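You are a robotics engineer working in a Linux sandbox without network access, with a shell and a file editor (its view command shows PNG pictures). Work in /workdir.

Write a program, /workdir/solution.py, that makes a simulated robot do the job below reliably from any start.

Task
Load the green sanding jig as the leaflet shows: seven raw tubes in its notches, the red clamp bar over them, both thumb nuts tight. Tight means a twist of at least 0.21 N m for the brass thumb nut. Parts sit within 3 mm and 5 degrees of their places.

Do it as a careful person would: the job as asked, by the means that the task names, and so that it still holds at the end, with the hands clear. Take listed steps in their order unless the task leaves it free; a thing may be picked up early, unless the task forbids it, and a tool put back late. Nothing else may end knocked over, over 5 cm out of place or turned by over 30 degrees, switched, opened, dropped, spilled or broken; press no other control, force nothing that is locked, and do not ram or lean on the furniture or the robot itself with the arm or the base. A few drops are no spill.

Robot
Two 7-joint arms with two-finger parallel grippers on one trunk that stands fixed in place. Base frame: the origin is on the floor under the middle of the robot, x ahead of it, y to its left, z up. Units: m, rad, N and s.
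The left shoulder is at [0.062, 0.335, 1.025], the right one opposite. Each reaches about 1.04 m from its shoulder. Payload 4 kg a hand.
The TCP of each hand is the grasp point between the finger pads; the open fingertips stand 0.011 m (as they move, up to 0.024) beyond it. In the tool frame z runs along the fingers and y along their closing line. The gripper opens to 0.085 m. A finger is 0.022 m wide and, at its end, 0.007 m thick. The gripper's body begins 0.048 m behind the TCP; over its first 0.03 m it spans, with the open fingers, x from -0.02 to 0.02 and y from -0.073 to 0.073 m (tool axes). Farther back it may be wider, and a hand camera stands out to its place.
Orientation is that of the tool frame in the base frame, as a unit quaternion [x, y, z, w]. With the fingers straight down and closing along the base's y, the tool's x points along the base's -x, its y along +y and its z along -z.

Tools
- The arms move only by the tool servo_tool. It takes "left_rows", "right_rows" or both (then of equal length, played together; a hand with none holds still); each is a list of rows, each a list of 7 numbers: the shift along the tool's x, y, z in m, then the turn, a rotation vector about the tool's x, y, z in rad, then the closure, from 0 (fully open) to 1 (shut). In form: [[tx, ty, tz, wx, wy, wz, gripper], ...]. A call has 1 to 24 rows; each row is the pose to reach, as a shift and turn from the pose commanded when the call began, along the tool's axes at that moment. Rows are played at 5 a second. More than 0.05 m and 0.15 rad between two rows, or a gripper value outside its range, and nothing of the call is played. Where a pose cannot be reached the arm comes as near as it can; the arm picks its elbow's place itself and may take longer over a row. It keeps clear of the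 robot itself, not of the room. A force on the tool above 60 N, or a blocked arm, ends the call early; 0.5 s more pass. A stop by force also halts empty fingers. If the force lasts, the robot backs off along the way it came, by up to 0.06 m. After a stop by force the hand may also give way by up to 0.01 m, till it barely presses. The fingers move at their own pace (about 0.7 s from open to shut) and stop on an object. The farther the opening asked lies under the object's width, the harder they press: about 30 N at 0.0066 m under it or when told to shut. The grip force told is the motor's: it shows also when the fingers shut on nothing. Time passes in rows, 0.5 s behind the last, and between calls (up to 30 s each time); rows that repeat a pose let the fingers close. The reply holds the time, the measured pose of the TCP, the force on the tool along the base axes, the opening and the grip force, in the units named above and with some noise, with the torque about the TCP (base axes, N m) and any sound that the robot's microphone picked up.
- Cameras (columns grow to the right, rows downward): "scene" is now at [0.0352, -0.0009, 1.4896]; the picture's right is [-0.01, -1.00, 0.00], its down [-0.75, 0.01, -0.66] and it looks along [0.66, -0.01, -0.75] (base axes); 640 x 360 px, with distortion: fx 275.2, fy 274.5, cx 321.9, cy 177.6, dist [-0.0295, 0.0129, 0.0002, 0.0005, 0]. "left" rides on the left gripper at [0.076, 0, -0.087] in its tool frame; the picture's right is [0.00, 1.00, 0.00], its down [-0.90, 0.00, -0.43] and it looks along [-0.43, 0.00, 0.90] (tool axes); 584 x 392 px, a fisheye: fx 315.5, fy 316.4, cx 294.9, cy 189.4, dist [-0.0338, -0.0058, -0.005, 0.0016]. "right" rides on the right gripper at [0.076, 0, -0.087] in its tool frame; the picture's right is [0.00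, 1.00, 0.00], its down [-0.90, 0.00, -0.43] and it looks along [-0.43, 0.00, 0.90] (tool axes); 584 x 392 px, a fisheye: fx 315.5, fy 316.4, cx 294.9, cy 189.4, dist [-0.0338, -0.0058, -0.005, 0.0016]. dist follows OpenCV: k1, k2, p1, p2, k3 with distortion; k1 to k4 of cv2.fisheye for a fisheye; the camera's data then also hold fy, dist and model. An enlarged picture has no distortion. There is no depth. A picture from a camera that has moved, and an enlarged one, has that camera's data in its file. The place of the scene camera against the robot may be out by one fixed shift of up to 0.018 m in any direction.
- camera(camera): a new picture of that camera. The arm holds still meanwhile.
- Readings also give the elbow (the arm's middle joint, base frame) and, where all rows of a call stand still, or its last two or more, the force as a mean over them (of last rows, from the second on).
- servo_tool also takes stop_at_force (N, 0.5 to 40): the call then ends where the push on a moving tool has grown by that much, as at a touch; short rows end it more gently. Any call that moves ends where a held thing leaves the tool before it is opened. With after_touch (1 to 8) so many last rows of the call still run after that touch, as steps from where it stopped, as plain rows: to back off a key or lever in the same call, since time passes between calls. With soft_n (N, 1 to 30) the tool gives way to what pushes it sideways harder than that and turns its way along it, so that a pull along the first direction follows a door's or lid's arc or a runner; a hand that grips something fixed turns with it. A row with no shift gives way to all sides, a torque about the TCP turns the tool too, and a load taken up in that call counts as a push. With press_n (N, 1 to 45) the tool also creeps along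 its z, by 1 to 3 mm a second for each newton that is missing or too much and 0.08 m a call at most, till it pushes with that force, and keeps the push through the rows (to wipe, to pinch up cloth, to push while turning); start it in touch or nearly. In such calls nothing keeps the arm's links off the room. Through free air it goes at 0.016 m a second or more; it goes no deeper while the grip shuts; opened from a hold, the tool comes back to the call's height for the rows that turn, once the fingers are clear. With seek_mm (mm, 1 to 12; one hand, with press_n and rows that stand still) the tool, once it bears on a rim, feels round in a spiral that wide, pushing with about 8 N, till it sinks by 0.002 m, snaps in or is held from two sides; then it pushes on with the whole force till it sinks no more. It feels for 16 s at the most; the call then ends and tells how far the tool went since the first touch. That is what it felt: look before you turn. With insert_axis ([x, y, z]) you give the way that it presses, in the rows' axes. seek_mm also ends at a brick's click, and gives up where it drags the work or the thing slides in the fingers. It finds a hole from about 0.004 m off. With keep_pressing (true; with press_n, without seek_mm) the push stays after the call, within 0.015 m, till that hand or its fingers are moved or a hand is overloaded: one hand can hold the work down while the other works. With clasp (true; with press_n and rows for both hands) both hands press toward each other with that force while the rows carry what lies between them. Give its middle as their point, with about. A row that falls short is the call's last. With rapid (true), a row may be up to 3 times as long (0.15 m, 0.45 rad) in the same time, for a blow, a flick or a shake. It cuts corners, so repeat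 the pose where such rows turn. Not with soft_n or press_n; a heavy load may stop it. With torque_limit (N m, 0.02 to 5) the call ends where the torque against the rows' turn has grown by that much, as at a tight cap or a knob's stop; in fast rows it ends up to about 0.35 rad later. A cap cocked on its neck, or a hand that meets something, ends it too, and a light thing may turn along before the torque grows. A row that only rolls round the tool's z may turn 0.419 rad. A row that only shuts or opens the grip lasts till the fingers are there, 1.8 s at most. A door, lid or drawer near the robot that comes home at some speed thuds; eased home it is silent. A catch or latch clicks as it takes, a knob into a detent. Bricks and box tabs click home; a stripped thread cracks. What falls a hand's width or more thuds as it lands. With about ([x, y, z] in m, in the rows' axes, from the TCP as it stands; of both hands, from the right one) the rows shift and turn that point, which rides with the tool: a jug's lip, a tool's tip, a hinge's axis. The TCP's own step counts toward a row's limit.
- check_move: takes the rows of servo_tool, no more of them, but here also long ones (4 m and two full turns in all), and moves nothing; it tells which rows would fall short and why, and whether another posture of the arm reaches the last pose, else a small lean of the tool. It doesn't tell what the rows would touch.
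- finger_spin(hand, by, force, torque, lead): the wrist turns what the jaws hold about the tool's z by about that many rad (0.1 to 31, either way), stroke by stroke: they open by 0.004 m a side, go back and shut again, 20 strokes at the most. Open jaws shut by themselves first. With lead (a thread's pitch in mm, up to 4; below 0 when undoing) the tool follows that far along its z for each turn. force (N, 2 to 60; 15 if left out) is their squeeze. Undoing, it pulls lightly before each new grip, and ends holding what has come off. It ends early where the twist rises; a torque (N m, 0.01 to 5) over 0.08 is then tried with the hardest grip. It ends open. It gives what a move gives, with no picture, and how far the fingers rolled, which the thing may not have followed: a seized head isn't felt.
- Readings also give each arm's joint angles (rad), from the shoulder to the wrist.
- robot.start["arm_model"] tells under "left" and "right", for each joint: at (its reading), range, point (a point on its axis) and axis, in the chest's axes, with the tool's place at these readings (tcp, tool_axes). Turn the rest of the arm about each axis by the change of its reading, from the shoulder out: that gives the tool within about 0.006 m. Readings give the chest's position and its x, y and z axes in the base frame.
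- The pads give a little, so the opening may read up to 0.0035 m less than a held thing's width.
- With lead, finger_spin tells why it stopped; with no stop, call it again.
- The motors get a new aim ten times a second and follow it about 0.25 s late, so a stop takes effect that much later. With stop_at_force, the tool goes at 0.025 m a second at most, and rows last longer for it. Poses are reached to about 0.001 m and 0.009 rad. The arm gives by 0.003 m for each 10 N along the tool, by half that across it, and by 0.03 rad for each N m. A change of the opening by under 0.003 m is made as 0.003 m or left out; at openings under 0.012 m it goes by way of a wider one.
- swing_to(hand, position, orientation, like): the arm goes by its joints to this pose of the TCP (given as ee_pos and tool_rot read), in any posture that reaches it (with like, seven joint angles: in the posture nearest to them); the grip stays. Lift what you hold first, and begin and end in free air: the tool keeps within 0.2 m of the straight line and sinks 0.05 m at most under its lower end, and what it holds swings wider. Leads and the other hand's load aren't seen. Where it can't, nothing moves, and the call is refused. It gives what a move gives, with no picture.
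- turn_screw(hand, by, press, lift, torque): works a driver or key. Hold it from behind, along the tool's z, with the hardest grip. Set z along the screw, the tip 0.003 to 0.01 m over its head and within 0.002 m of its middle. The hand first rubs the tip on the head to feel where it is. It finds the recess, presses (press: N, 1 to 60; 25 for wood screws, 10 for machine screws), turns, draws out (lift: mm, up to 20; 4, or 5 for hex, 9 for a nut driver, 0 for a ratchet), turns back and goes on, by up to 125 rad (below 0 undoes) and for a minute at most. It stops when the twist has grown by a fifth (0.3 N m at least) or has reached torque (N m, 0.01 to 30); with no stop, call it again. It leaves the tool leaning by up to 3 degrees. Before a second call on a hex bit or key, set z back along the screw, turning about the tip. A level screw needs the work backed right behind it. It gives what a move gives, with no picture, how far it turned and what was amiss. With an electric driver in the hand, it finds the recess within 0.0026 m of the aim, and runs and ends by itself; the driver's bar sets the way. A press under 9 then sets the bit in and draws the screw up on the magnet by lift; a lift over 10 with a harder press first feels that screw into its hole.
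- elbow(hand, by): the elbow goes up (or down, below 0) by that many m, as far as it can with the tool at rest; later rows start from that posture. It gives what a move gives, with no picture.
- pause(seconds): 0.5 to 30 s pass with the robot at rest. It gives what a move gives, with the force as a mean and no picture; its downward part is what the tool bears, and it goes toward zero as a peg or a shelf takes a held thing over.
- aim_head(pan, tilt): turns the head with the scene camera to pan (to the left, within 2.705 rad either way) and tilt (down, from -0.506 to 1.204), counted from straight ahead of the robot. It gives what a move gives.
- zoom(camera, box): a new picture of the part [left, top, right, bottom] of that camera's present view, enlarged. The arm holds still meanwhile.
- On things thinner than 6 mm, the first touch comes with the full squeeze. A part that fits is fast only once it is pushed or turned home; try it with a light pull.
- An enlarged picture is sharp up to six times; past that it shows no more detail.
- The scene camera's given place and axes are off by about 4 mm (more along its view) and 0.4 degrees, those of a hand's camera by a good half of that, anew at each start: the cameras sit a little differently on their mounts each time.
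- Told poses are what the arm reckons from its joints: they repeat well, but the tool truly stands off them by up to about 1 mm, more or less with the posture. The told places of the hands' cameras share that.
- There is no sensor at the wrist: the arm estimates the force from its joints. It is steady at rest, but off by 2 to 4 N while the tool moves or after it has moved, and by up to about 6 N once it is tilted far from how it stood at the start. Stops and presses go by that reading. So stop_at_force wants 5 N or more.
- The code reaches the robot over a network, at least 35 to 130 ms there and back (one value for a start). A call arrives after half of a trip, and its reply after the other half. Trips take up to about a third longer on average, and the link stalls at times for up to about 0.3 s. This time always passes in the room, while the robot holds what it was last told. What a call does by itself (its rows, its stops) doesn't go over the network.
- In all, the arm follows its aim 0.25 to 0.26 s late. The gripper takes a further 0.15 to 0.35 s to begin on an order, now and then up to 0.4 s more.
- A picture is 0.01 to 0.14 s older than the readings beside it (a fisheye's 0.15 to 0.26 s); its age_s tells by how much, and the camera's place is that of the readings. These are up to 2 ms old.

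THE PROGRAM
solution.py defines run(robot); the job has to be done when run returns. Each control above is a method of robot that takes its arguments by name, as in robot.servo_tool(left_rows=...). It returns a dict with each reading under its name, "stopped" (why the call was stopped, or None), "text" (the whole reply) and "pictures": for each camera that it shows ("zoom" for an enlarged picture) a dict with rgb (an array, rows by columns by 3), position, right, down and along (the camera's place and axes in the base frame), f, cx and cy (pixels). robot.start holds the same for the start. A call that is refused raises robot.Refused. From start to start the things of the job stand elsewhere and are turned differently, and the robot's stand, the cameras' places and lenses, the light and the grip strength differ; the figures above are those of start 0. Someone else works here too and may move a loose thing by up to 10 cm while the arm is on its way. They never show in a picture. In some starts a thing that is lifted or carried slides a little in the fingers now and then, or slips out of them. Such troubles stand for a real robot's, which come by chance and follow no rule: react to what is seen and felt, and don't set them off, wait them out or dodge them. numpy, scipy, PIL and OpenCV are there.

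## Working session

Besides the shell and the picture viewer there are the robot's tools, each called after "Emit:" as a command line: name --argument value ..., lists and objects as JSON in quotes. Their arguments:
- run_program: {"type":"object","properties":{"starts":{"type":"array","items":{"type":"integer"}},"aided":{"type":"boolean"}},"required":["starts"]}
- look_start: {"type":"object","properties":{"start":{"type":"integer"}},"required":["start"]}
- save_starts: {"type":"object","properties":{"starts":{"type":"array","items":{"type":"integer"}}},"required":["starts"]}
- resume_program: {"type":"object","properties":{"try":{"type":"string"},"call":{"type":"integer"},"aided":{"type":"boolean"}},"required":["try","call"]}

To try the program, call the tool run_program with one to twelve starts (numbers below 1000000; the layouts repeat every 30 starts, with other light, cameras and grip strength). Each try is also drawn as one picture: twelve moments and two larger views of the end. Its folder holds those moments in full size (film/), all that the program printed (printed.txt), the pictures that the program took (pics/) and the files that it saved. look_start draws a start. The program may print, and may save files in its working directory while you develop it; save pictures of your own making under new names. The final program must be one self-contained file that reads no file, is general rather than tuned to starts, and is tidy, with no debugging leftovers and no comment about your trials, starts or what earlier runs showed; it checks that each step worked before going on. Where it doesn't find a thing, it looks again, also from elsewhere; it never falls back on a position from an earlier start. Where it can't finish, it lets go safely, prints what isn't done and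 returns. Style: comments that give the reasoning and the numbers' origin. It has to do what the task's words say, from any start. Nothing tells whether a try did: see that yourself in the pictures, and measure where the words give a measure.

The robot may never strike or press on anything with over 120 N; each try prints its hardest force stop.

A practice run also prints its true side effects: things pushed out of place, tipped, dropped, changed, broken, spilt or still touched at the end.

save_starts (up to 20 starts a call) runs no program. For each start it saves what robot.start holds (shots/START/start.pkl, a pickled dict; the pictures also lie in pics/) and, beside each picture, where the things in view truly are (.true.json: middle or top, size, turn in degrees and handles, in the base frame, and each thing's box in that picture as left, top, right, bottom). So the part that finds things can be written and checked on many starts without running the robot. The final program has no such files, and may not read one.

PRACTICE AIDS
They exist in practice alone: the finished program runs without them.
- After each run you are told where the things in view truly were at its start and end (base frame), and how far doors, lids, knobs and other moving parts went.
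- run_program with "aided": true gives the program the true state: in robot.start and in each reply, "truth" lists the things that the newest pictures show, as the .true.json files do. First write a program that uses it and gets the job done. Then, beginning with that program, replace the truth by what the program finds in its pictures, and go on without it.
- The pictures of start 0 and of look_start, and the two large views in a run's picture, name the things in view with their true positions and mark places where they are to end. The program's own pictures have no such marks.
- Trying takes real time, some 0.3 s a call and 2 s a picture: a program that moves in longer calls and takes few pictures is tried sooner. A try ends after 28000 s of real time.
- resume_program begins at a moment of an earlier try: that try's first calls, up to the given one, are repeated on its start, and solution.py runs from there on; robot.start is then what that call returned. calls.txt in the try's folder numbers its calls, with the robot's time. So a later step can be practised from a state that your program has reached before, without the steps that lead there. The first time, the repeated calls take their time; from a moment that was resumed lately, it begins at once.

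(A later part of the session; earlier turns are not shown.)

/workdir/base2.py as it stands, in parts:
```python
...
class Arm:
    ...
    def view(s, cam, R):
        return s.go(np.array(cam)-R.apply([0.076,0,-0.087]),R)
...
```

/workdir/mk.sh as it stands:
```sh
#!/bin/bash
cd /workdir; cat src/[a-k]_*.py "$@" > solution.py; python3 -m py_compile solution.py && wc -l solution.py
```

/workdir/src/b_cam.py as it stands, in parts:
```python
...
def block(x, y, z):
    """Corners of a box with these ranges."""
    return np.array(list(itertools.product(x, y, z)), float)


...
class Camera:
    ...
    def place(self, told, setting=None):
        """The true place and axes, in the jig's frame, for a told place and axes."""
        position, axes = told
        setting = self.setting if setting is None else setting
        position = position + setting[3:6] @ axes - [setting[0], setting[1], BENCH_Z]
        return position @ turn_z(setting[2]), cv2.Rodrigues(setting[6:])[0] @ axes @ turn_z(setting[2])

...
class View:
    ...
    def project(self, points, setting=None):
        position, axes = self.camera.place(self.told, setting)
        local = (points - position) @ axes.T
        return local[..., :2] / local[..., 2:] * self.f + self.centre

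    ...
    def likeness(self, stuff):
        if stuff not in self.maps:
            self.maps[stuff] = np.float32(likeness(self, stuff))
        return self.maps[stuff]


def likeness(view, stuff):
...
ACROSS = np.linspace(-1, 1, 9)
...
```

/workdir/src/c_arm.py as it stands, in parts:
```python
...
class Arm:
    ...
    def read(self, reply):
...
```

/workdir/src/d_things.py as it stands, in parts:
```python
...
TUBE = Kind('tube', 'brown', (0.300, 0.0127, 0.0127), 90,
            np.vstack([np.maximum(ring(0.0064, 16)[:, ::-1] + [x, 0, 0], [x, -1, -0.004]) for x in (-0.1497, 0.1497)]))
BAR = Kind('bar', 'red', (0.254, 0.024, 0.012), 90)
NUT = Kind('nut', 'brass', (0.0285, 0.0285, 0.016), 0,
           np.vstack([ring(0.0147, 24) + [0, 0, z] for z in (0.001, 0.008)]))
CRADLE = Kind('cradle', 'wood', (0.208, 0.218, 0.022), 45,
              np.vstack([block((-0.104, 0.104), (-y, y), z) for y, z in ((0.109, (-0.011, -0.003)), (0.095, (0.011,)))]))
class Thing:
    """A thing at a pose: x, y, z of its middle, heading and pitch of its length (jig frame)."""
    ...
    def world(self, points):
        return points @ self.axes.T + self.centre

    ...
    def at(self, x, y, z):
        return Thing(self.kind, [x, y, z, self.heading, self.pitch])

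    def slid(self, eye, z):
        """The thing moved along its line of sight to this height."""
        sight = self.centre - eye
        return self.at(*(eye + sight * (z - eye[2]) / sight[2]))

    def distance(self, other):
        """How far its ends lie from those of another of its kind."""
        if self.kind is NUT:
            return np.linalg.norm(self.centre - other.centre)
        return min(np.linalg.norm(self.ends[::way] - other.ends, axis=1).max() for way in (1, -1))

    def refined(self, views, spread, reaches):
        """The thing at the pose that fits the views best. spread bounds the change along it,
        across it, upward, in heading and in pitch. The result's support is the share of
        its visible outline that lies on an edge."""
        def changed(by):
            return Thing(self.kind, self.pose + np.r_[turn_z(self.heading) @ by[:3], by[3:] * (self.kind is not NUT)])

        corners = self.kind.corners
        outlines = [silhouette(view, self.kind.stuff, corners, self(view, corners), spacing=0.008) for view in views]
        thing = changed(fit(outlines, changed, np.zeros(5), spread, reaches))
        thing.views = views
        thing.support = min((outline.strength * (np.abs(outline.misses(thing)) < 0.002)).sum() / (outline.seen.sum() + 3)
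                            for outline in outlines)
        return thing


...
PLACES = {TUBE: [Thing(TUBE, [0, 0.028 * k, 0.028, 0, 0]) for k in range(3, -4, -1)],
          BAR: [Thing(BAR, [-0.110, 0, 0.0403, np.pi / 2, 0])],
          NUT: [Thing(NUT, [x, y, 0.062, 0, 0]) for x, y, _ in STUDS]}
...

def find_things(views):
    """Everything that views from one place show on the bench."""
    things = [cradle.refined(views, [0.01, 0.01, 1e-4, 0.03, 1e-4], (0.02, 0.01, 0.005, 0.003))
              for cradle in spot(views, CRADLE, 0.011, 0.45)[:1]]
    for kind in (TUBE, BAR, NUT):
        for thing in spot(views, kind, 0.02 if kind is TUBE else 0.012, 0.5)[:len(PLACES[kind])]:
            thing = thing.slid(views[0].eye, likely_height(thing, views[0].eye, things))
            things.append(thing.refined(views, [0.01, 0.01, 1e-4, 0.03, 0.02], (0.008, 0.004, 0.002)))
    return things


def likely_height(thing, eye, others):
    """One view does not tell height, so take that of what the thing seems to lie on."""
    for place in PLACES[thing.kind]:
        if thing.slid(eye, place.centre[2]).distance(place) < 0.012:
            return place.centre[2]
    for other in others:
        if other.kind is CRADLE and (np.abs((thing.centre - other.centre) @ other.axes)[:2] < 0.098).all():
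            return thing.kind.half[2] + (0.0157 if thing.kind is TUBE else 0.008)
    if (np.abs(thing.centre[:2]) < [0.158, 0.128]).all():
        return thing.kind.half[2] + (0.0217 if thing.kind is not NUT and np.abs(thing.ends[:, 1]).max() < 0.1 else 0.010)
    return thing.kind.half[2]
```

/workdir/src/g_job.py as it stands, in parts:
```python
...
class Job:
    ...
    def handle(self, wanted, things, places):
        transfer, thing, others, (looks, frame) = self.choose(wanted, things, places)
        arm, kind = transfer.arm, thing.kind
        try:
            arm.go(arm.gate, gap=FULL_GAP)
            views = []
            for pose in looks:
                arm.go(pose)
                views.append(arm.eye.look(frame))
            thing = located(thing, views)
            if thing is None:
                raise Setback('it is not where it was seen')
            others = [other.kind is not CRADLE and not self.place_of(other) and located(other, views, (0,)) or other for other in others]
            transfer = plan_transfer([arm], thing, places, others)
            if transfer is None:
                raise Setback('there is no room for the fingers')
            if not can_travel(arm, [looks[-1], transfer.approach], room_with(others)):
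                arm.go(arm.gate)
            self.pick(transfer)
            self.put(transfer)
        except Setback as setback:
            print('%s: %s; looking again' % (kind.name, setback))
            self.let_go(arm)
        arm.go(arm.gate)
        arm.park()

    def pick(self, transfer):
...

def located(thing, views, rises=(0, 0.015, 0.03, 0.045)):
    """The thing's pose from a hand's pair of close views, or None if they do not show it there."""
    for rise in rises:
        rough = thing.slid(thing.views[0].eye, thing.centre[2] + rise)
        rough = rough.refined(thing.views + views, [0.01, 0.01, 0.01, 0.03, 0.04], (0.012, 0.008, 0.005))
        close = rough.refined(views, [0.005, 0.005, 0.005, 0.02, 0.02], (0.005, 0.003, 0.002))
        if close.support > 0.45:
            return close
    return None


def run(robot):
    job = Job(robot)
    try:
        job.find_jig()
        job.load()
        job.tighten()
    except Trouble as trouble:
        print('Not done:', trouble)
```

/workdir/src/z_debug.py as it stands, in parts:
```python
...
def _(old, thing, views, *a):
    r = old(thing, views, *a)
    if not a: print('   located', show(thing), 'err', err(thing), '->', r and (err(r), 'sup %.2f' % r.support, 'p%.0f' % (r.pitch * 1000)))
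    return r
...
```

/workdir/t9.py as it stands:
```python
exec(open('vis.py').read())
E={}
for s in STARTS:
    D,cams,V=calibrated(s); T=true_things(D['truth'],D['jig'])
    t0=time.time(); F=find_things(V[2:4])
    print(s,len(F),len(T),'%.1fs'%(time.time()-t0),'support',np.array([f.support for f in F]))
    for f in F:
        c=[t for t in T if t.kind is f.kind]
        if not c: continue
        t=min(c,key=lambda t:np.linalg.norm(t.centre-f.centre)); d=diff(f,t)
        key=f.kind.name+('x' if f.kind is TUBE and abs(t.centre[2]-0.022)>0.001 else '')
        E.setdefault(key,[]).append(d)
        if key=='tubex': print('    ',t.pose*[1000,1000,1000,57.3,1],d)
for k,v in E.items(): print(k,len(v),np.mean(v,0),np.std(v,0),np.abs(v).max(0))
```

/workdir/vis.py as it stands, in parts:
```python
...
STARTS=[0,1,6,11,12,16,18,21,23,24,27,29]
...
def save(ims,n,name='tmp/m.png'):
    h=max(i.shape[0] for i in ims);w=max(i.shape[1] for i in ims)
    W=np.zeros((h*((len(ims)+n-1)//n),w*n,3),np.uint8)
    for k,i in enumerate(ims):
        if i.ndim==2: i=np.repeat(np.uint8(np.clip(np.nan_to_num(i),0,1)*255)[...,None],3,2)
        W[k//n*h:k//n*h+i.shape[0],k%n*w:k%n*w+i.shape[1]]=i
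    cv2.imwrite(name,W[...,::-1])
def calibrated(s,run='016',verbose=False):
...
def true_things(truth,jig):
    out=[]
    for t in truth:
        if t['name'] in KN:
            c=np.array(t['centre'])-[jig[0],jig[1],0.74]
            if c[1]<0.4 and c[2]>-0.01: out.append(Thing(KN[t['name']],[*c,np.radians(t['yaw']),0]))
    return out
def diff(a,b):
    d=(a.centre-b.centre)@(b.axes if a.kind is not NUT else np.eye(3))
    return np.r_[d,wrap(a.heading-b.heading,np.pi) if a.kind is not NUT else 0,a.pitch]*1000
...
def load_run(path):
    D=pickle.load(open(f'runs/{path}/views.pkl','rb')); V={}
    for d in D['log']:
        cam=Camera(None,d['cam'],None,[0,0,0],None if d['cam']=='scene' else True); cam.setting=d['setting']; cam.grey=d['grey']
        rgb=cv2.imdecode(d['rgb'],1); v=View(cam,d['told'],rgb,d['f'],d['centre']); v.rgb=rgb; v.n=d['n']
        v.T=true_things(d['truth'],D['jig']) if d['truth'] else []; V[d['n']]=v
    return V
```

```bash
cd /workdir && ls runs && cat runs/017_start21/printed.txt | cut -c1-260 && ls runs/017_start21 | head
```

```text
002_start1
004_start2
005_start2
006_start2
007_start2
008_start2
009_start2
010_start2
011_start2
012_start21
012_start24
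013_start21
013_start24
014_start2
015_start2
016_start0
016_start1
016_start11
016_start12
016_start16
016_start18
016_start21
016_start23
016_start24
016_start27
016_start29
016_start6
017_start21
jig [685. -22. 740.] [ -1.4 -10.    0.4] [-0.4  0.3 -1.6] [-0.6 -1.4 -1.6] t 63
[41] t 63 survey ctttttttbnn seated [] moved []
   located tube[-67.2  32.6  16.3  84.9   0.3] err [ 0.8  5.6 -0.7] h-2 t0 -> ('[-0.1 -0.3  1. ] h-1 t0', 'sup 0.83', 'p9')
   [46] right along 0 tilt 0.00 beyond 17.5 open 24 h 85 roll 0.0 -> tube[  -0.4 -164.7   22.     0.1    0. ] roll 0.0 via 0
   [50] carried gap 12.4 expected-true [-0.4  0.3  1.7] h1 t0
   put expected-true [-1.4  0.3 -0. ] h1 t0
[58] t 102 survey ctttttttbnn seated [] moved ['tube[   1. -165.   22.    0.    0.]']
   located tube[29.4  3.8 16.4 79.9  0.4] err [-0.6  0.8  0.4] h15 t0 -> ('[-0.1  1.7  0.8] h6 t0', 'sup 0.91', 'p0')
   [63] right along 0 tilt 0.30 beyond 21.5 open 31 h 79 roll 0.0 -> tube[ 0. 84. 28.  0.  0.] roll 0.0 via 0
   [67] carried gap 12.4 expected-true [0.  0.  0.7] h0 t0
   put expected-true [ 0.  0. -0.] h0 t0
[75] t 138 survey ctttttttbnn seated [1.9] moved ['tube[ 0. 84. 28.  0.  0.]']
   located tube[   0.2 -165.8   22.     0.1   -0.1] err [-0.8 -0.8  0. ] h3 t0 -> ('[0.1 0.  1.3] h2 t0', 'sup 0.65', 'p1')
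   [80] right along 0 tilt 0.15 beyond 17.5 open 19 h 0 roll 0.0 -> tube[ 0. 56. 28.  0.  0.] roll 0.0 via 0
   [84] carried gap 12.4 expected-true [0.  1.  0.7] h0 t0
   put expected-true [-1. -0. -0.] h0 t0
[92] t 171 survey ctttttttbnn seated [2.1 2.5] moved ['tube[ 1. 56. 28.  0.  0.]']
   located tube[  -0.6 -196.6   22.     0.2    0.2] err [-0.6 -0.6  0. ] h4 t0 -> ('[ 0.5  0.2 -0.7] h1 t0', 'sup 0.51', 'p10')
   [97] right along 0 tilt 0.15 beyond 17.5 open 31 h 0 roll 0.0 -> tube[ 0. 28. 28.  0.  0.] roll 0.0 via 0
   [101] carried gap 12.4 expected-true [ 1.  -0.  -1.3] h0 t0
   put expected-true [ 0.  1. -0.] h0 t0
[109] t 204 survey ctttttttbnn seated [1.7 1.5] moved ['tube[ 0. 27. 28.  0.  0.]']
   located tube[ 3.9 28.  28.  -0.1 -1.5] err [ 3.9  1.  -0. ] h-2 t0 -> ('[0.7 0.7 3.5] h-1 t0', 'sup 0.93', 'p-18')
   [114] left along -20 tilt 0.00 beyond 21.5 open 24 h -0 roll 0.0 -> tube[ 0. 28. 28.  0.  0.] roll 0.0 via 0
tube: the fingers do not hold it; looking again
[123] t 227 survey ctttttttbnn seated [1.8 1.4 1.9] moved []
   located tube[  -0.7 -259.3   22.1    0.3    0.1] err [-0.7 -1.3  0.1] h5 t0 -> ('[-0.5  0.4  0.8] h2 t0', 'sup 0.46', 'p4')
   [128] right along 0 tilt 0.15 beyond 17.5 open 19 h 0 roll 0.0 -> tube[ 0.  0. 28.  0.  0.] roll 0.0 via 0
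   [132] carried gap 12.4 expected-true [-1.   1.  -0.3] h0 t0
      [134] stopped: stopped in row 12 (right hand): the force on the tool changed by as much as was asked; the commanded pose now lies on the row's line, as far along as 
   put expected-true [-1. -0. -0.] h0 t0
[140] t 260 survey ctttttttbnn seated [2.1 1.4 1.8 1. ] moved ['tube[ 1.  0. 28.  0.  0.]']
   located tube[   0.1 -290.5   22.     0.2   -0. ] err [ 0.1 -1.5  0. ] h4 t0 -> ('[-0.3 -0.   1.1] h5 t0', 'sup 0.51', 'p5')
   [145] right along 0 tilt 0.00 beyond 17.5 open 19 h 0 roll 0.0 -> tube[  0. -28.  28.   0.   0.] roll 0.0 via 0
   [149] carried gap 12.4 expected-true [0.  1.  0.7] h0 t1
      [151] stopped: stopped in row 12 (right hand): the force on the tool changed by as much as was asked; the commanded pose now lies on the row's line, as far along as 
   put expected-true [-1.  1. -0.] h0 t0
[157] t 292 survey ctttttttbnn seated [2.  2.2 1.4 1.4 0.9] moved ['tube[  1. -29.  28.   0.   0.]']
   located tube[  -0.5 -321.7   22.1    0.4    0.4] err [-0.5 -1.7  0.1] h8 t0 -> ('[-0.2  1.1  5.2] h-4 t0', 'sup 0.67', 'p-27')
   [162] right along 0 tilt 0.00 beyond 17.5 open 19 h -0 roll 0.0 -> tube[  0. -56.  28.   0.   0.] roll 0.0 via 0
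   [166] carried gap 12.4 expected-true [0.  1.  5.7] h0 t1
      [168] stopped: stopped in row 9 (right hand): the force on the tool changed by as much as was asked; the commanded pose now lies on the row's line, as far along as t
tube: it does not go down into its place; looking again
      [169] stopped: stopped in row 3 (right hand): the force on the tool changed by as much as was asked; the commanded pose now lies on the row's line, as far along as t
[175] t 325 survey ctttttttbnn seated [1.1 1.7 1.7 1.  2.  1.1] moved ['tube[  1. -56.  28.   0.   0.]']
   located tube[  -0.1 -352.    22.1    0.3    0.3] err [-0.1 -1.   0.1] h5 t0 -> ('[-0.   0.2  1.4] h5 t0', 'sup 0.77', 'p2')
   [180] right along 0 tilt 0.00 beyond 17.5 open 31 h 0 roll 0.0 -> tube[  0. -84.  28.  -0.   0.] roll 0.0 via 0
   [184] carried gap 12.4 expected-true [0.  1.  1.7] h-0 t0
   put expected-true [-1.  1. -0.] h-0 t0
[192] t 358 survey ctttttttbnn seated [1.5 1.4 1.  2.  1.3 1.  1.2] moved ['tube[  1. -85.  28.   0.   0.]']
   located bar[-10.6 180.7   6.   -2.1   0. ] err [-0.6  0.7  0. ] h-1 t0 -> ('[-1.  -0.4  1.1] h1 t0', 'sup 0.92', 'p-0')
   [197] left along 0 tilt 0.00 beyond 19.5 open 42 h -2 roll 0.0 -> bar[-110.     0.    40.3  -90.    -0. ] roll 0.0 via 0
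   [203] carried gap 24.0 expected-true [0. 1. 1.] h0 t0
   put expected-true [ 0.   1.  -0.7] h0 t0
[211] t 396 survey ctttttttbnn seated [1.4 1.6 1.1 1.6 2.1 1.6 1.2] moved ['bar[-110.   -1.   41.  -90.    0.]']
   located bar[-110.9  -17.7   40.3  -90.    -0. ] err [ -0.9 -16.7  -0.7] h-0 t0 -> ('[ -0.3 -16.6  -0.6] h-3 t0', 'sup 0.84', 'p1')
   [217] right along 0 tilt 0.00 beyond 19.5 open 42 h 90 roll 0.0 -> bar[-110.     0.    40.3   90.     0. ] roll 0.0 via 0
   [221] carried gap 24.0 expected-true [  1. -17.  -1.] h0 t0
      [222] stopped: stopped in row 11 (right hand): the force on the tool changed by as much as was asked; the commanded pose now lies on the row's line, as far along as 
      [223] stopped: stopped in row 5 (right hand): it sank and bears again, or is held from two sides; the commanded pose is now the measured one
bar: it does not go down into its place; looking again
      [224] stopped: stopped in row 3 (right hand): the force on the tool changed by as much as was asked; the commanded pose now lies on the row's line, as far along as t
[230] t 433 survey ctttttttbnn seated [2.  2.  1.4 2.1 1.2 0.9 1.7] moved ['bar[-109.   19.   55.  -90.    0.]']
Not done: the hands cannot get at a loose bar
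end t 433 real 408 ['tube[  1. -84.  28.   0.   0.]', 'tube[  1. -56.  28.   0.   0.]', 'tube[  1. -29.  28.   0.   0.]', 'tube[ 1.  0. 28.  0.  0.]', 'tube[ 1. 56. 28.  0.  0.]', 'tube[ 1. 28. 28.  0.  0.]', 'tube[ 0. 84. 28.  0.  0.]', 'bar[-109.   19.   55.
calls.txt
film
film.png
pics
printed.txt
solution.py
views.pkl
```

View /workdir/start0/pics/000_scene.png

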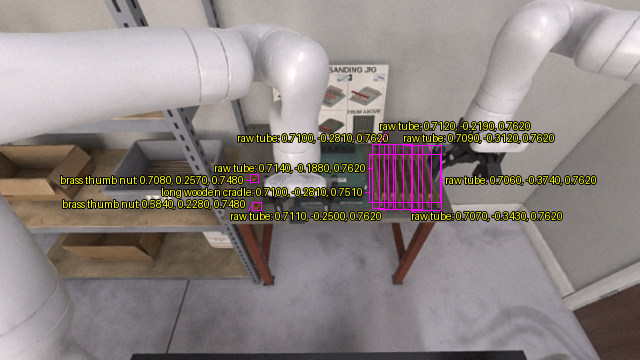

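```bash
cd /workdir && cat > t14.py <<'E'
from vis import *
V=load_run('017_start21')
print(sorted((n,v.camera.name) for n,v in V.items()))
ims=[]
for ns,y in (((160,162),-0.32),((126,128),-0.258),((112,114),0.028)):
    for n in ns:
        v=V[n]
        t=min([t for t in v.T if t.kind is TUBE],key=lambda t:abs(t.centre[1]-y))
        im=np.uint8(255*(v.rgb/255.)**0.6); lk=np.repeat(np.uint8(255*v.likeness('brown'))[...,None],3,2)
        for i in (im,lk):
            p=t(v,t.kind.corners)
            cv2.polylines(i,[np.int32(cv2.convexHull(np.float32(p))*16)],True,(0,255,0),1,cv2.LINE_AA,4)
            ims.append(cv2.resize(i,(320,320),interpolation=cv2.INTER_AREA))
        print(v.rgb.shape,v.f)
save(ims,4)
E
python3 t14.py
```

```text
[(10, 'scene'), (11, 'scene'), (12, 'scene'), (13, 'scene'), (16, 'left'), (18, 'left'), (20, 'left'), (22, 'left'), (24, 'left'), (29, 'right'), (31, 'right'), (33, 'right'), (35, 'right'), (37, 'right'), (40, 'scene'), (41, 'scene'), (44, 'right'), (46, 'right'), (57, 'scene'), (58, 'scene'), (61, 'right'), (63, 'right'), (74, 'scene'), (75, 'scene'), (78, 'right'), (80, 'right'), (91, 'scene'), (92, 'scene'), (95, 'right'), (97, 'right'), (108, 'scene'), (109, 'scene'), (112, 'left'), (114, 'left'), (122, 'scene'), (123, 'scene'), (126, 'right'), (128, 'right'), (139, 'scene'), (140, 'scene'), (143, 'right'), (145, 'right'), (156, 'scene'), (157, 'scene'), (160, 'right'), (162, 'right'), (174, 'scene'), (175, 'scene'), (178, 'right'), (180, 'right'), (191, 'scene'), (192, 'scene'), (195, 'left'), (197, 'left'), (210, 'scene'), (211, 'scene'), (215, 'right'), (217, 'right'), (229, 'scene'), (230, 'scene')]
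(584, 584, 3) 594.7
(584, 584, 3) 592.3
(584, 584, 3) 593.1
(584, 584, 3) 593.1
(584, 584, 3) 571.5
(584, 584, 3) 570.3
```

View /workdir/tmp/m.png

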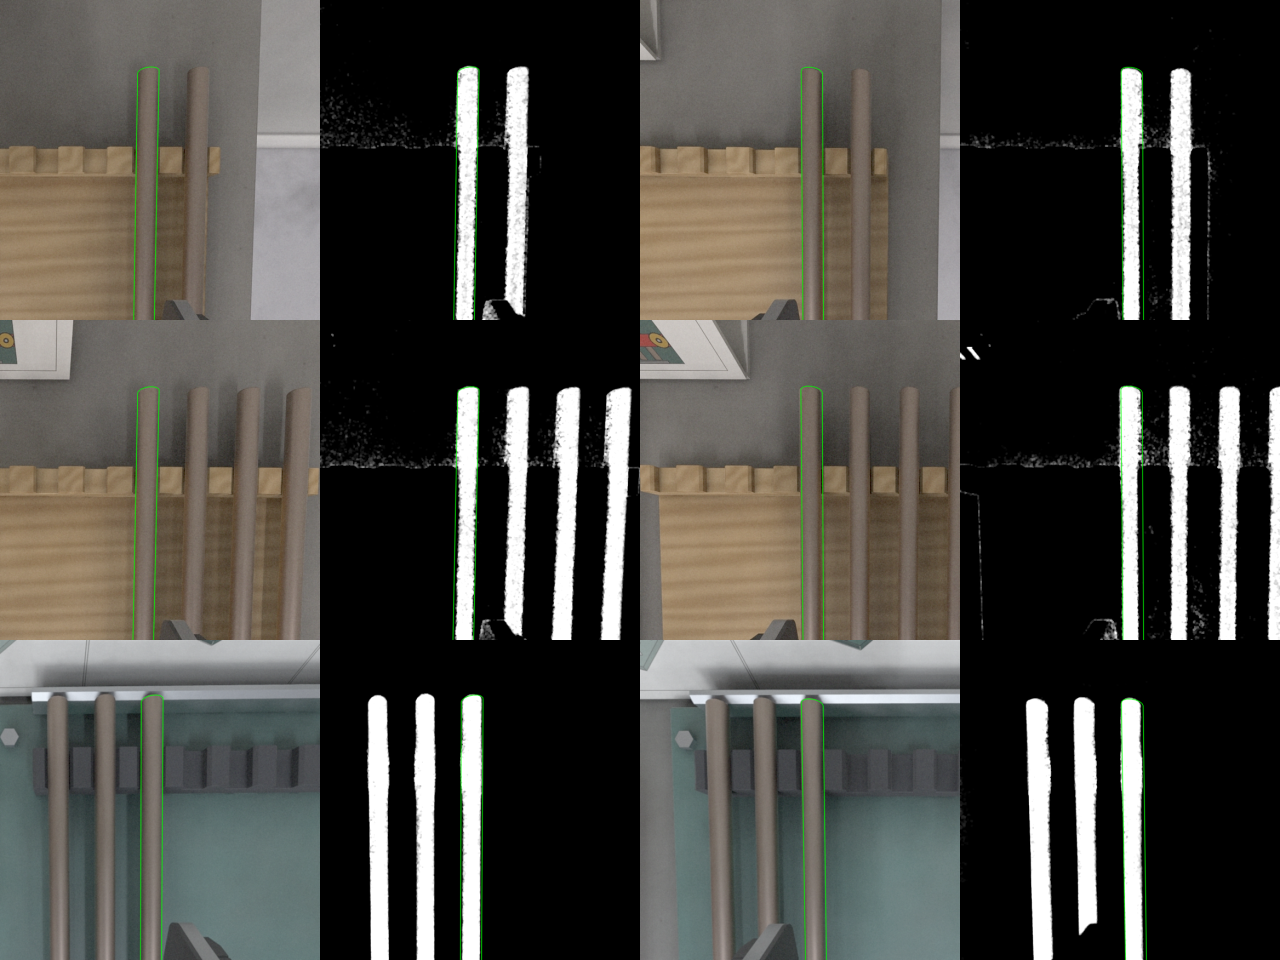

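```bash
cd /workdir && python3 - <<'E'
import re
p='src/d_things.py'; s=open(p).read()
s=s.replace('''    def refined(self, views, spread, reaches):''','''    def centred(self, views):
        """The thing slid along its length, by up to 3 cm, to where its colour fills it best."""
        if self.kind is NUT:
            return self
        half = int(1000 * self.kind.half[0])
        top = self.world(block(np.arange(-half - 30, half + 31) / 1000, self.kind.half[1] * ACROSS[3:6], self.kind.half[2:] / 2))
        fill = sum(np.nan_to_num(view.pick(view.likeness(self.kind.stuff), view.project(top)) - 0.5) for view in views)
        scores = np.convolve(fill.reshape(-1, 3).mean(1), np.ones(2 * half + 1), 'valid')
        shift = np.flatnonzero(scores > scores.max() - 0.5).mean() - 30
        return self.at(*self.world(np.array([shift / 1000, 0, 0])))

    def refined(self, views, spread, reaches):''')
s=s.replace('''            things.append(thing.refined(views, [0.01, 0.01, 1e-4, 0.03, 0.02], (0.008, 0.004, 0.002)))
''','''            thing = thing.refined(views, LYING, (0.008, 0.004)).centred(views)
            things.append(thing.refined(views, LYING, (0.004, 0.002)))
''')
s=s.replace('''def find_things(views):''','''LYING = [0.01, 0.01, 1e-4, 0.03, 1e-4]         # spread of a fit that keeps height and pitch


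def find_things(views):''')
s=s.replace("cradle.refined(views, [0.01, 0.01, 1e-4, 0.03, 1e-4],","cradle.refined(views, LYING,")
s=s.replace("distance(place) < 0.012:","distance(place) < (0.02 if thing.kind is BAR else 0.012):")
open(p,'w').write(s)
E
cat > t15.py <<'E'
from vis import *
V=load_run(sys.argv[1])
ns=sorted(n for n,v in V.items() if v.camera.name=='scene')[4:]
for a,b in zip(ns[::2],ns[1::2]):
    V[a].camera=V[b].camera
    th=find_things([V[a],V[b]]); T=V[b].T
    out=[]
    for t in th:
        c=[u for u in T if u.kind is t.kind]
        u=min(c,key=lambda u:np.linalg.norm(u.centre-t.centre))
        e=(t.centre-u.centre)*1000
        pl=min([t.distance(p) for p in PLACES.get(t.kind,[])]+[9])
        if pl<0.02: out.append('%s(%.1f,%.1f|%.1f)'%(t.kind.name[0],e[0],e[1],pl*1000))
    print(b,len(th),' '.join(out))
E
python3 t15.py 017_start21; python3 t9.py 2>&1 | tail -15
```

```text
41 11 
58 11 
75 11 t(-0.2,0.1|0.4)
92 11 t(-0.4,0.8|1.1) t(-0.2,0.4|1.2)
109 11 t(-0.4,0.8|1.0) t(-0.3,0.3|1.0) t(0.8,1.0|0.8)
123 11 t(0.8,0.8|1.3) t(-0.4,0.3|0.8) t(-0.2,0.8|1.2)
140 11 t(-0.4,0.8|1.0) t(-0.4,0.4|0.9) t(-0.3,0.7|1.0) t(-0.3,-0.1|0.7)
157 11 t(-0.4,0.2|0.6) t(-0.6,0.8|1.2) t(-0.4,0.7|1.0) t(-0.3,0.3|1.0) t(-0.4,0.8|0.6)
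175 11 t(-0.1,0.1|0.9) t(0.2,0.8|1.0) t(-0.4,0.7|1.1) t(-0.2,0.1|0.9) t(-0.9,0.3|0.8) t(-0.6,0.8|0.6)
192 11 t(-0.4,0.5|0.9) t(-0.3,0.1|0.8) t(-0.3,0.8|0.8) t(0.0,0.8|1.0) t(-0.2,0.7|1.1) t(-0.4,0.1|0.9) t(-0.4,0.3|0.9)
211 11 t(-1.0,0.3|0.6) t(-0.3,0.6|0.8) t(-0.2,0.4|1.1) t(-0.4,0.1|0.7) t(-0.9,0.8|1.0) t(-0.1,0.7|1.0) t(-0.4,0.1|1.0) b(-0.8,0.5|1.0)
230 11 t(-0.5,0.2|0.6) t(-0.0,0.9|1.6) t(-0.2,0.3|0.9) t(-0.6,0.6|1.0) t(-0.2,0.8|0.9) t(-0.5,-0.5|0.7) t(-0.3,0.2|1.3)
23 11 11 1.1s support [0.62 0.89 0.89 0.77 0.89 0.   0.56 0.63 0.91 0.   0.  ]
     [-50.    91.    17.   120.01   0.  ] [  1.28  -1.41  -0.65 -13.81  -0.  ]
     [ 85.     5.    16.   -91.01   0.  ] [ 0.06  0.64  0.36  6.66 -0.  ]
24 11 11 1.1s support [0.64 0.9  0.   0.81 0.   0.   0.87 0.87 0.93 0.   0.  ]
     [  -3. -149.    6.    2.    0.] [-0.52 -0.55  0.34  1.18 -0.  ]
27 11 11 1.1s support [0.7  0.91 0.97 0.9  0.77 0.91 0.   0.   0.   0.88 0.9 ]
     [  53. -387.    6.   -1.    0.] [-2.22  1.33  0.35 -5.05 -0.  ]
29 11 10 1.1s support [0.74 0.   0.   0.   0.   0.52 0.96 0.   0.9  0.   0.  ]
     [ -58.     54.     19.   -102.01    0.  ] [ -2.47   2.54  -2.64 -13.97   0.  ]
     [ -38. -147.    6.    1.    0.] [-0.85  0.17  0.35 -4.41  0.  ]
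cradle 11 [-0.25  0.14 -0.    1.02  0.  ] [0.49 0.33 0.   5.47 0.  ] [1.41 0.85 0.   9.17 0.  ]
tube 69 [-0.61 -0.46  0.05  1.65 -0.  ] [0.73 0.52 0.   5.19 0.  ] [ 1.86  2.14  0.05 12.93  0.  ]
bar 12 [-1.81  0.39  0.    0.25  0.  ] [6.92 0.44 0.   5.06 0.  ] [24.67  1.1   0.    8.52  0.  ]
nut 24 [-1.53 -0.35 -0.    0.    0.  ] [0.61 0.36 0.   0.   0.  ] [2.88 0.92 0.   0.   0.  ]
tubex 15 [-0.94  0.63 -0.71 -4.88 -0.  ] [3.15 1.31 1.18 7.88 0.  ] [11.28  2.63  2.65 16.85  0.  ]
```

```bash
cd /workdir && cat t9.py && python3 t9.py 2>&1 | head -40
```

```text
exec(open('vis.py').read())
E={}
for s in STARTS:
    D,cams,V=calibrated(s); T=true_things(D['truth'],D['jig'])
    t0=time.time(); F=find_things(V[2:4])
    print(s,len(F),len(T),'%.1fs'%(time.time()-t0),'support',np.array([f.support for f in F]))
    for f in F:
        c=[t for t in T if t.kind is f.kind]
        if not c: continue
        t=min(c,key=lambda t:np.linalg.norm(t.centre-f.centre)); d=diff(f,t)
        key=f.kind.name+('x' if f.kind is TUBE and abs(t.centre[2]-0.022)>0.001 else '')
        E.setdefault(key,[]).append(d)
        if key=='tubex': print('    ',t.pose*[1000,1000,1000,57.3,1],d)
for k,v in E.items(): print(k,len(v),np.mean(v,0),np.std(v,0),np.abs(v).max(0))
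0 11 11 1.1s support [0.63 0.97 0.   0.   0.   0.92 0.   0.   0.93 0.   0.  ]
1 11 11 1.1s support [0.71 0.4  0.   0.97 0.   0.   0.64 0.   0.92 0.   0.  ]
     [-75.    72.    18.   -96.01   0.  ] [-11.28   0.93  -1.65  -9.11   0.  ]
6 11 11 1.2s support [0.69 0.   0.   0.   0.57 0.48 0.   0.   0.87 0.   0.  ]
     [ -51.     42.     19.   -103.01    0.  ] [ -1.     1.8   -2.64 -14.3    0.  ]
     [  27.   -384.      6.    178.01    0.  ] [ 2.2  -2.05  0.35  4.73 -0.  ]
11 11 11 1.1s support [0.73 0.   0.96 0.   0.   0.   0.72 0.   0.75 0.   0.  ]
     [ 48.    86.    18.   -74.01   0.  ] [-0.31  2.09 -1.64 -7.36  0.  ]
12 11 11 1.1s support [0.73 0.   0.   0.94 0.   0.   0.   0.49 0.89 0.   0.  ]
     [  4.  52.  19. -60.   0.] [ -0.57   2.63  -2.65 -16.85   0.  ]
16 11 11 1.1s support [0.71 0.83 0.   0.   0.97 0.   0.   0.   0.77 0.   0.  ]
     [  78. -385.    6.    4.    0.] [-1.16  0.14  0.35 -6.59 -0.  ]
18 11 11 1.1s support [0.65 0.95 0.   0.   0.   0.   0.62 0.79 0.91 0.   0.  ]
     [-35.  70.  17. -46.   0.] [-1.01  0.67 -0.65  3.38  0.  ]
21 11 11 1.2s support [0.64 0.   0.94 0.   0.75 0.88 0.76 0.   0.92 0.   0.  ]
     [30.    3.   16.   79.01  0.  ] [0.22 0.72 0.36 8.47 0.  ]
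     [-68.    27.    17.    85.01   0.  ] [ 3.56 -0.25 -0.66 -6.12 -0.  ]
23 11 11 1.1s support [0.62 0.89 0.89 0.77 0.89 0.   0.56 0.63 0.91 0.   0.  ]
     [-50.    91.    17.   120.01   0.  ] [  1.28  -1.41  -0.65 -13.81  -0.  ]
     [ 85.     5.    16.   -91.01   0.  ] [ 0.06  0.64  0.36  6.66 -0.  ]
24 11 11 1.1s support [0.64 0.9  0.   0.81 0.   0.   0.87 0.87 0.93 0.   0.  ]
     [  -3. -149.    6.    2.    0.] [-0.52 -0.55  0.34  1.18 -0.  ]
27 11 11 1.1s support [0.7  0.91 0.97 0.9  0.77 0.91 0.   0.   0.   0.88 0.9 ]
     [  53. -387.    6.   -1.    0.] [-2.22  1.33  0.35 -5.05 -0.  ]
29 11 10 1.1s support [0.74 0.   0.   0.   0.   0.52 0.96 0.   0.9  0.   0.  ]
     [ -58.     54.     19.   -102.01    0.  ] [ -2.47   2.54  -2.64 -13.97   0.  ]
     [ -38. -147.    6.    1.    0.] [-0.85  0.17  0.35 -4.41  0.  ]
cradle 11 [-0.25  0.14 -0.    1.02  0.  ] [0.49 0.33 0.   5.47 0.  ] [1.41 0.85 0.   9.17 0.  ]
tube 69 [-0.61 -0.46  0.05  1.65 -0.  ] [0.73 0.52 0.   5.19 0.  ] [ 1.86  2.14  0.05 12.93  0.  ]
bar 12 [-1.81  0.39  0.    0.25  0.  ] [6.92 0.44 0.   5.06 0.  ] [24.67  1.1   0.    8.52  0.  ]
nut 24 [-1.53 -0.35 -0.    0.    0.  ] [0.61 0.36 0.   0.   0.  ] [2.88 0.92 0.   0.   0.  ]
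tubex 15 [-0.94  0.63 -0.71 -4.88 -0.  ] [3.15 1.31 1.18 7.88 0.  ] [11.28  2.63  2.65 16.85  0.  ]
```

```bash
cd /workdir && cat > t16.py <<'E'
exec(open('vis.py').read())
ims=[]
for s in STARTS:
    D,cams,V=calibrated(s); T=true_things(D['truth'],D['jig'])
    F=find_things(V[2:4])
    b=[f for f in F if f.kind is BAR][0]; t=[f for f in T if f.kind is BAR][0]
    bad=abs(diff(b,t)[0])>3 or len(F)<11 or s==1
    if bad:
        print(s,diff(b,t),[f.kind.name[0] for f in F])
        for v in V[2:4]:
            im=np.uint8(255*(v.rgb/255.)**0.6)
            for f in F:
                cv2.polylines(im,[np.int32(cv2.convexHull(np.float32(f(v,f.kind.corners)))*16)],True,(0,255,0),1,cv2.LINE_AA,4)
            ims.append(im)
save(ims,2)
E
python3 t16.py
```

```text
1 [ 0.05 -0.32  0.    0.72  0.  ] ['c', 't', 't', 't', 't', 't', 't', 't', 'b', 'n', 'n']
11 [-24.67   0.44  -0.     4.19  -0.  ] ['c', 't', 't', 't', 't', 't', 't', 't', 'b', 'n', 'n']
```

View /workdir/tmp/m.png

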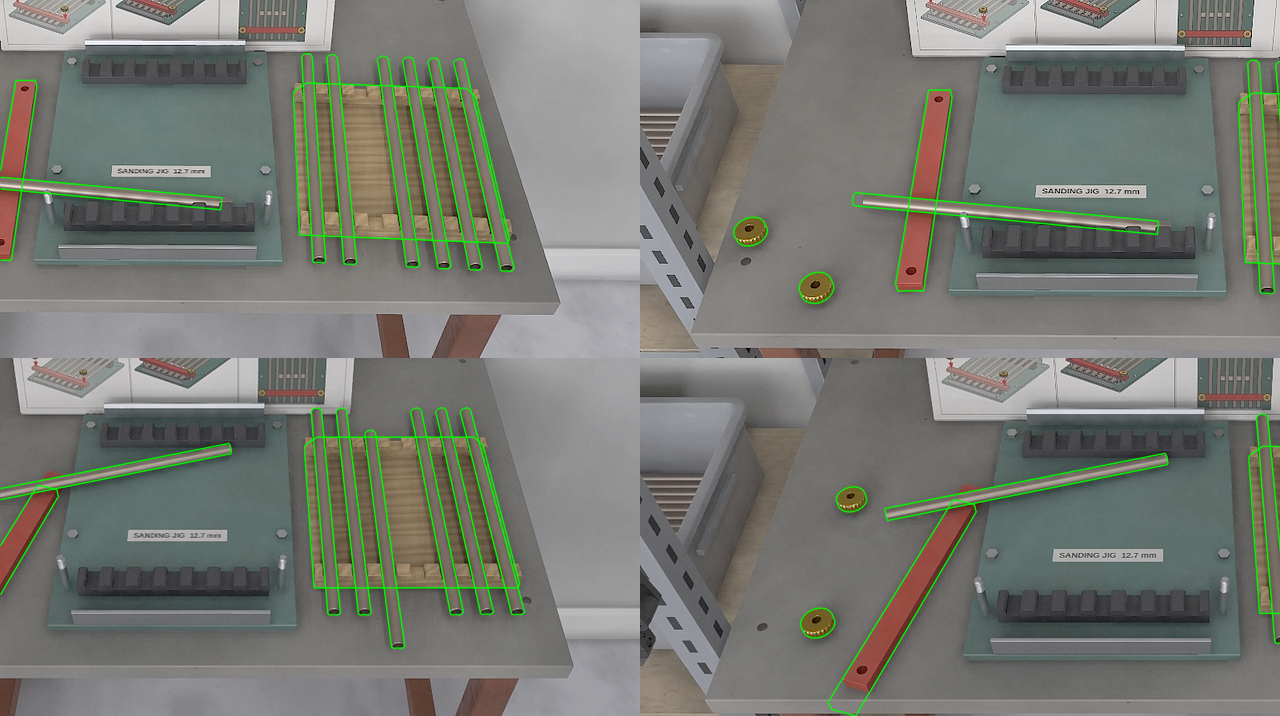

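```bash
cd /workdir && python3 - <<'E'
p='src/g_job.py'; s=open(p).read()
a=s.index('def located('); b=s.index('def run(')
s=s[:a]+'''def located(thing, views, others, rises=(0, 0.015, 0.03, 0.045)):
    """The thing's pose from a hand's pair of close views, or None if they do not show it there."""
    for rise in rises:
        rough = thing.slid(thing.views[0].eye, thing.centre[2] + rise)
        rough = rough.refined(thing.views + views, [0.01, 0.01, 0.01, 0.03, 0.04], (0.012, 0.008, 0.005)).centred(views)
        close = rough.refined(views, [0.005, 0.005, 0.005, 0.02, 0.02], (0.005, 0.003, 0.002))
        if close.support > 0.35:
            # A shiny flank takes on the colour of what it lies on, which puts the stereo height
            # out by up to 3 mm. So the height of what it lies on counts where the two agree.
            z = likely_height(close, None, others)
            if np.abs(close.world(close.seen)[:, 2].mean() - z) < 0.004 and abs(close.pitch) < 0.035:
                return Thing(thing.kind, [*close.centre[:2], z, close.heading, 0]).refined(views, LYING, (0.004, 0.002))
            return close
    return None


'''+s[b:]
s=s.replace("thing = located(thing, views)","thing = located(thing, views, others)")
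s=s.replace("located(other, views, (0,))","located(other, views, things, (0,))")
open(p,'w').write(s)
p='src/d_things.py'; s=open(p).read()
s=s.replace('''        thing.views = views
''','''        thing.views = views
        thing.seen = np.vstack([outline.points[outline.seen] * [1, 0, 0] for outline in outlines])
''')
s=s.replace('''        if thing.slid(eye, place.centre[2]).distance(place) <''','''        if (thing if eye is None else thing.slid(eye, place.centre[2])).distance(place) <''')
open(p,'w').write(s)
p='src/z_debug.py'; s=open(p).read()
s=s.replace("    if not a: print('   located'","    if len(a) < 2: print('   located'")
open(p,'w').write(s)
E
cat > t17.py <<'E'
from vis import *
V=load_run(sys.argv[1])
ns=sorted(V)[14:]
i=0
while i+3<len(ns):
    a,b,c,d=ns[i:i+4]
    if [V[k].camera.name=='scene' for k in (a,b,c,d)]!=[True,True,False,False]: i+=1; continue
    i+=4
    V[a].camera=V[b].camera; V[c].camera=V[d].camera
    th=find_things([V[a],V[b]]); T=V[b].T
    out=[]
    for t in th:
        if t.kind is CRADLE: continue
        p=t(V[c],t.kind.corners)
        r=located(t,[V[c],V[d]],th,(0,))
        if r is None or len(r.seen)<20: continue
        u=min([u for u in T if u.kind is t.kind],key=lambda u:np.linalg.norm(u.centre-t.centre))
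        e=diff(r,u)
        out.append('%s(%.1f,%.1f,%.1f h%.0f p%.0f s%.2f)'%(t.kind.name[0],*e,r.support))
    print(b,' '.join(out))
E
python3 t17.py 017_start21
```

```text
41 t(0.7,-0.4,-0.6 h2 p0 s0.65) b(0.1,-0.0,-0.0 h0 p0 s0.91)
58 t(1.8,0.3,0.4 h6 p0 s0.91) b(0.1,0.2,0.0 h-0 p0 s0.89)
75 t(0.4,-0.1,0.1 h2 p0 s0.69) t(0.8,-1.5,0.0 h9 p0 s0.65) t(0.7,-0.1,0.1 h4 p0 s0.67)
92 t(0.6,-0.2,0.1 h-0 p0 s0.69) t(0.8,-1.4,0.0 h6 p0 s0.65) t(0.6,0.4,0.0 h-2 p0 s0.67)
109 t(0.5,0.7,0.0 h2 p0 s0.70) t(0.2,-0.1,0.0 h2 p0 s0.74) t(0.6,0.7,0.0 h-0 p0 s0.74)
123 t(0.2,0.1,0.1 h1 p0 s0.70) t(0.1,0.5,0.1 h1 p0 s0.67) t(0.3,-0.1,0.1 h5 p0 s0.66) t(0.5,-0.4,0.0 h3 p0 s0.70)
140 t(0.3,-0.2,0.1 h4 p0 s0.69) t(0.5,0.3,0.1 h3 p0 s0.65) t(0.4,0.2,0.1 h1 p0 s0.68)
157 t(0.2,-0.3,0.0 h6 p-0 s0.70) t(0.1,-0.1,0.0 h4 p-0 s0.69)
175 t(0.5,0.1,0.1 h5 p0 s0.72)
192 b(-0.6,-0.5,0.0 h1 p0 s0.92) n(-0.4,0.0,0.0 h0 p0 s0.88)
211 t(-4.8,-0.2,-0.0 h-4 p0 s0.72) t(-3.9,0.7,-0.0 h1 p0 s0.67) t(-4.8,-0.6,-0.0 h-0 p0 s0.72) t(-4.5,0.1,-0.0 h-2 p0 s0.74) b(16.6,-0.3,-0.7 h-3 p0 s0.84)
```

```bash
cd /workdir && python3 - <<'E'
p='src/d_things.py'; s=open(p).read()
s=s.replace("self.kind.half[1] * ACROSS[3:6], self.kind.half[2:] / 2))","self.kind.half[1] * np.array([-0.7, 0, 0.7]), self.kind.half[2:] / 2))")
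s=s.replace("fill.reshape(-1, 3).mean(1)","fill.reshape(-1, 3).max(1)")
open(p,'w').write(s)
E
python3 t17.py 017_start21 | tail -4; python3 t15.py 017_start21 | tail -3;  python3 t9.py | tail -5; ./mk.sh src/z_debug.py
```

```text
157 t(0.2,-0.3,0.0 h6 p-0 s0.70) t(0.1,-0.1,0.0 h4 p-0 s0.69)
175 t(0.5,0.1,0.1 h5 p0 s0.72)
192 b(-0.6,-0.5,0.0 h1 p0 s0.92) n(-0.4,0.0,0.0 h0 p0 s0.88)
211 t(-4.8,-0.2,-0.0 h-4 p0 s0.72) t(-3.9,0.7,-0.0 h1 p0 s0.67) t(-4.8,-0.6,-0.0 h-0 p0 s0.72) t(-4.5,0.1,-0.0 h-2 p0 s0.74) b(-0.0,-0.2,-0.7 h-3 p-0 s0.91)
192 11 t(-0.4,0.5|0.9) t(-0.3,0.1|0.8) t(-0.3,0.8|0.8) t(0.0,0.8|1.0) t(-0.2,0.7|1.1) t(-0.5,0.1|0.9) t(-0.4,0.3|0.9)
211 11 t(-1.0,0.3|0.6) t(-0.3,0.6|0.8) t(-0.2,0.4|1.1) t(-0.0,0.1|1.0) t(-0.9,0.8|1.0) t(-0.1,0.7|1.0) t(-0.4,0.1|1.0) b(-0.8,0.5|1.0)
230 11 t(-0.5,0.2|0.6) t(-0.0,0.9|1.6) t(-0.9,0.3|0.4) t(-0.6,0.6|1.0) t(-0.2,0.8|0.9) t(-0.5,-0.5|0.7) t(-0.3,0.2|1.3)
cradle 11 [-0.25  0.14 -0.    1.02  0.  ] [0.49 0.33 0.   5.47 0.  ] [1.41 0.85 0.   9.17 0.  ]
tube 69 [-0.64 -0.46  0.05  1.7  -0.  ] [0.72 0.53 0.   5.13 0.  ] [ 2.18  2.14  0.06 13.38  0.  ]
bar 12 [0.23 0.4  0.   0.24 0.  ] [0.6  0.44 0.   5.05 0.  ] [1.94 1.1  0.   8.52 0.  ]
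nut 24 [-1.53 -0.35 -0.    0.    0.  ] [0.61 0.36 0.   0.   0.  ] [2.88 0.92 0.   0.   0.  ]
tubex 15 [-0.91  0.63 -0.71 -4.85 -0.  ] [3.15 1.31 1.18 7.85 0.  ] [11.27  2.63  2.65 16.85  0.  ]
1151 solution.py
```

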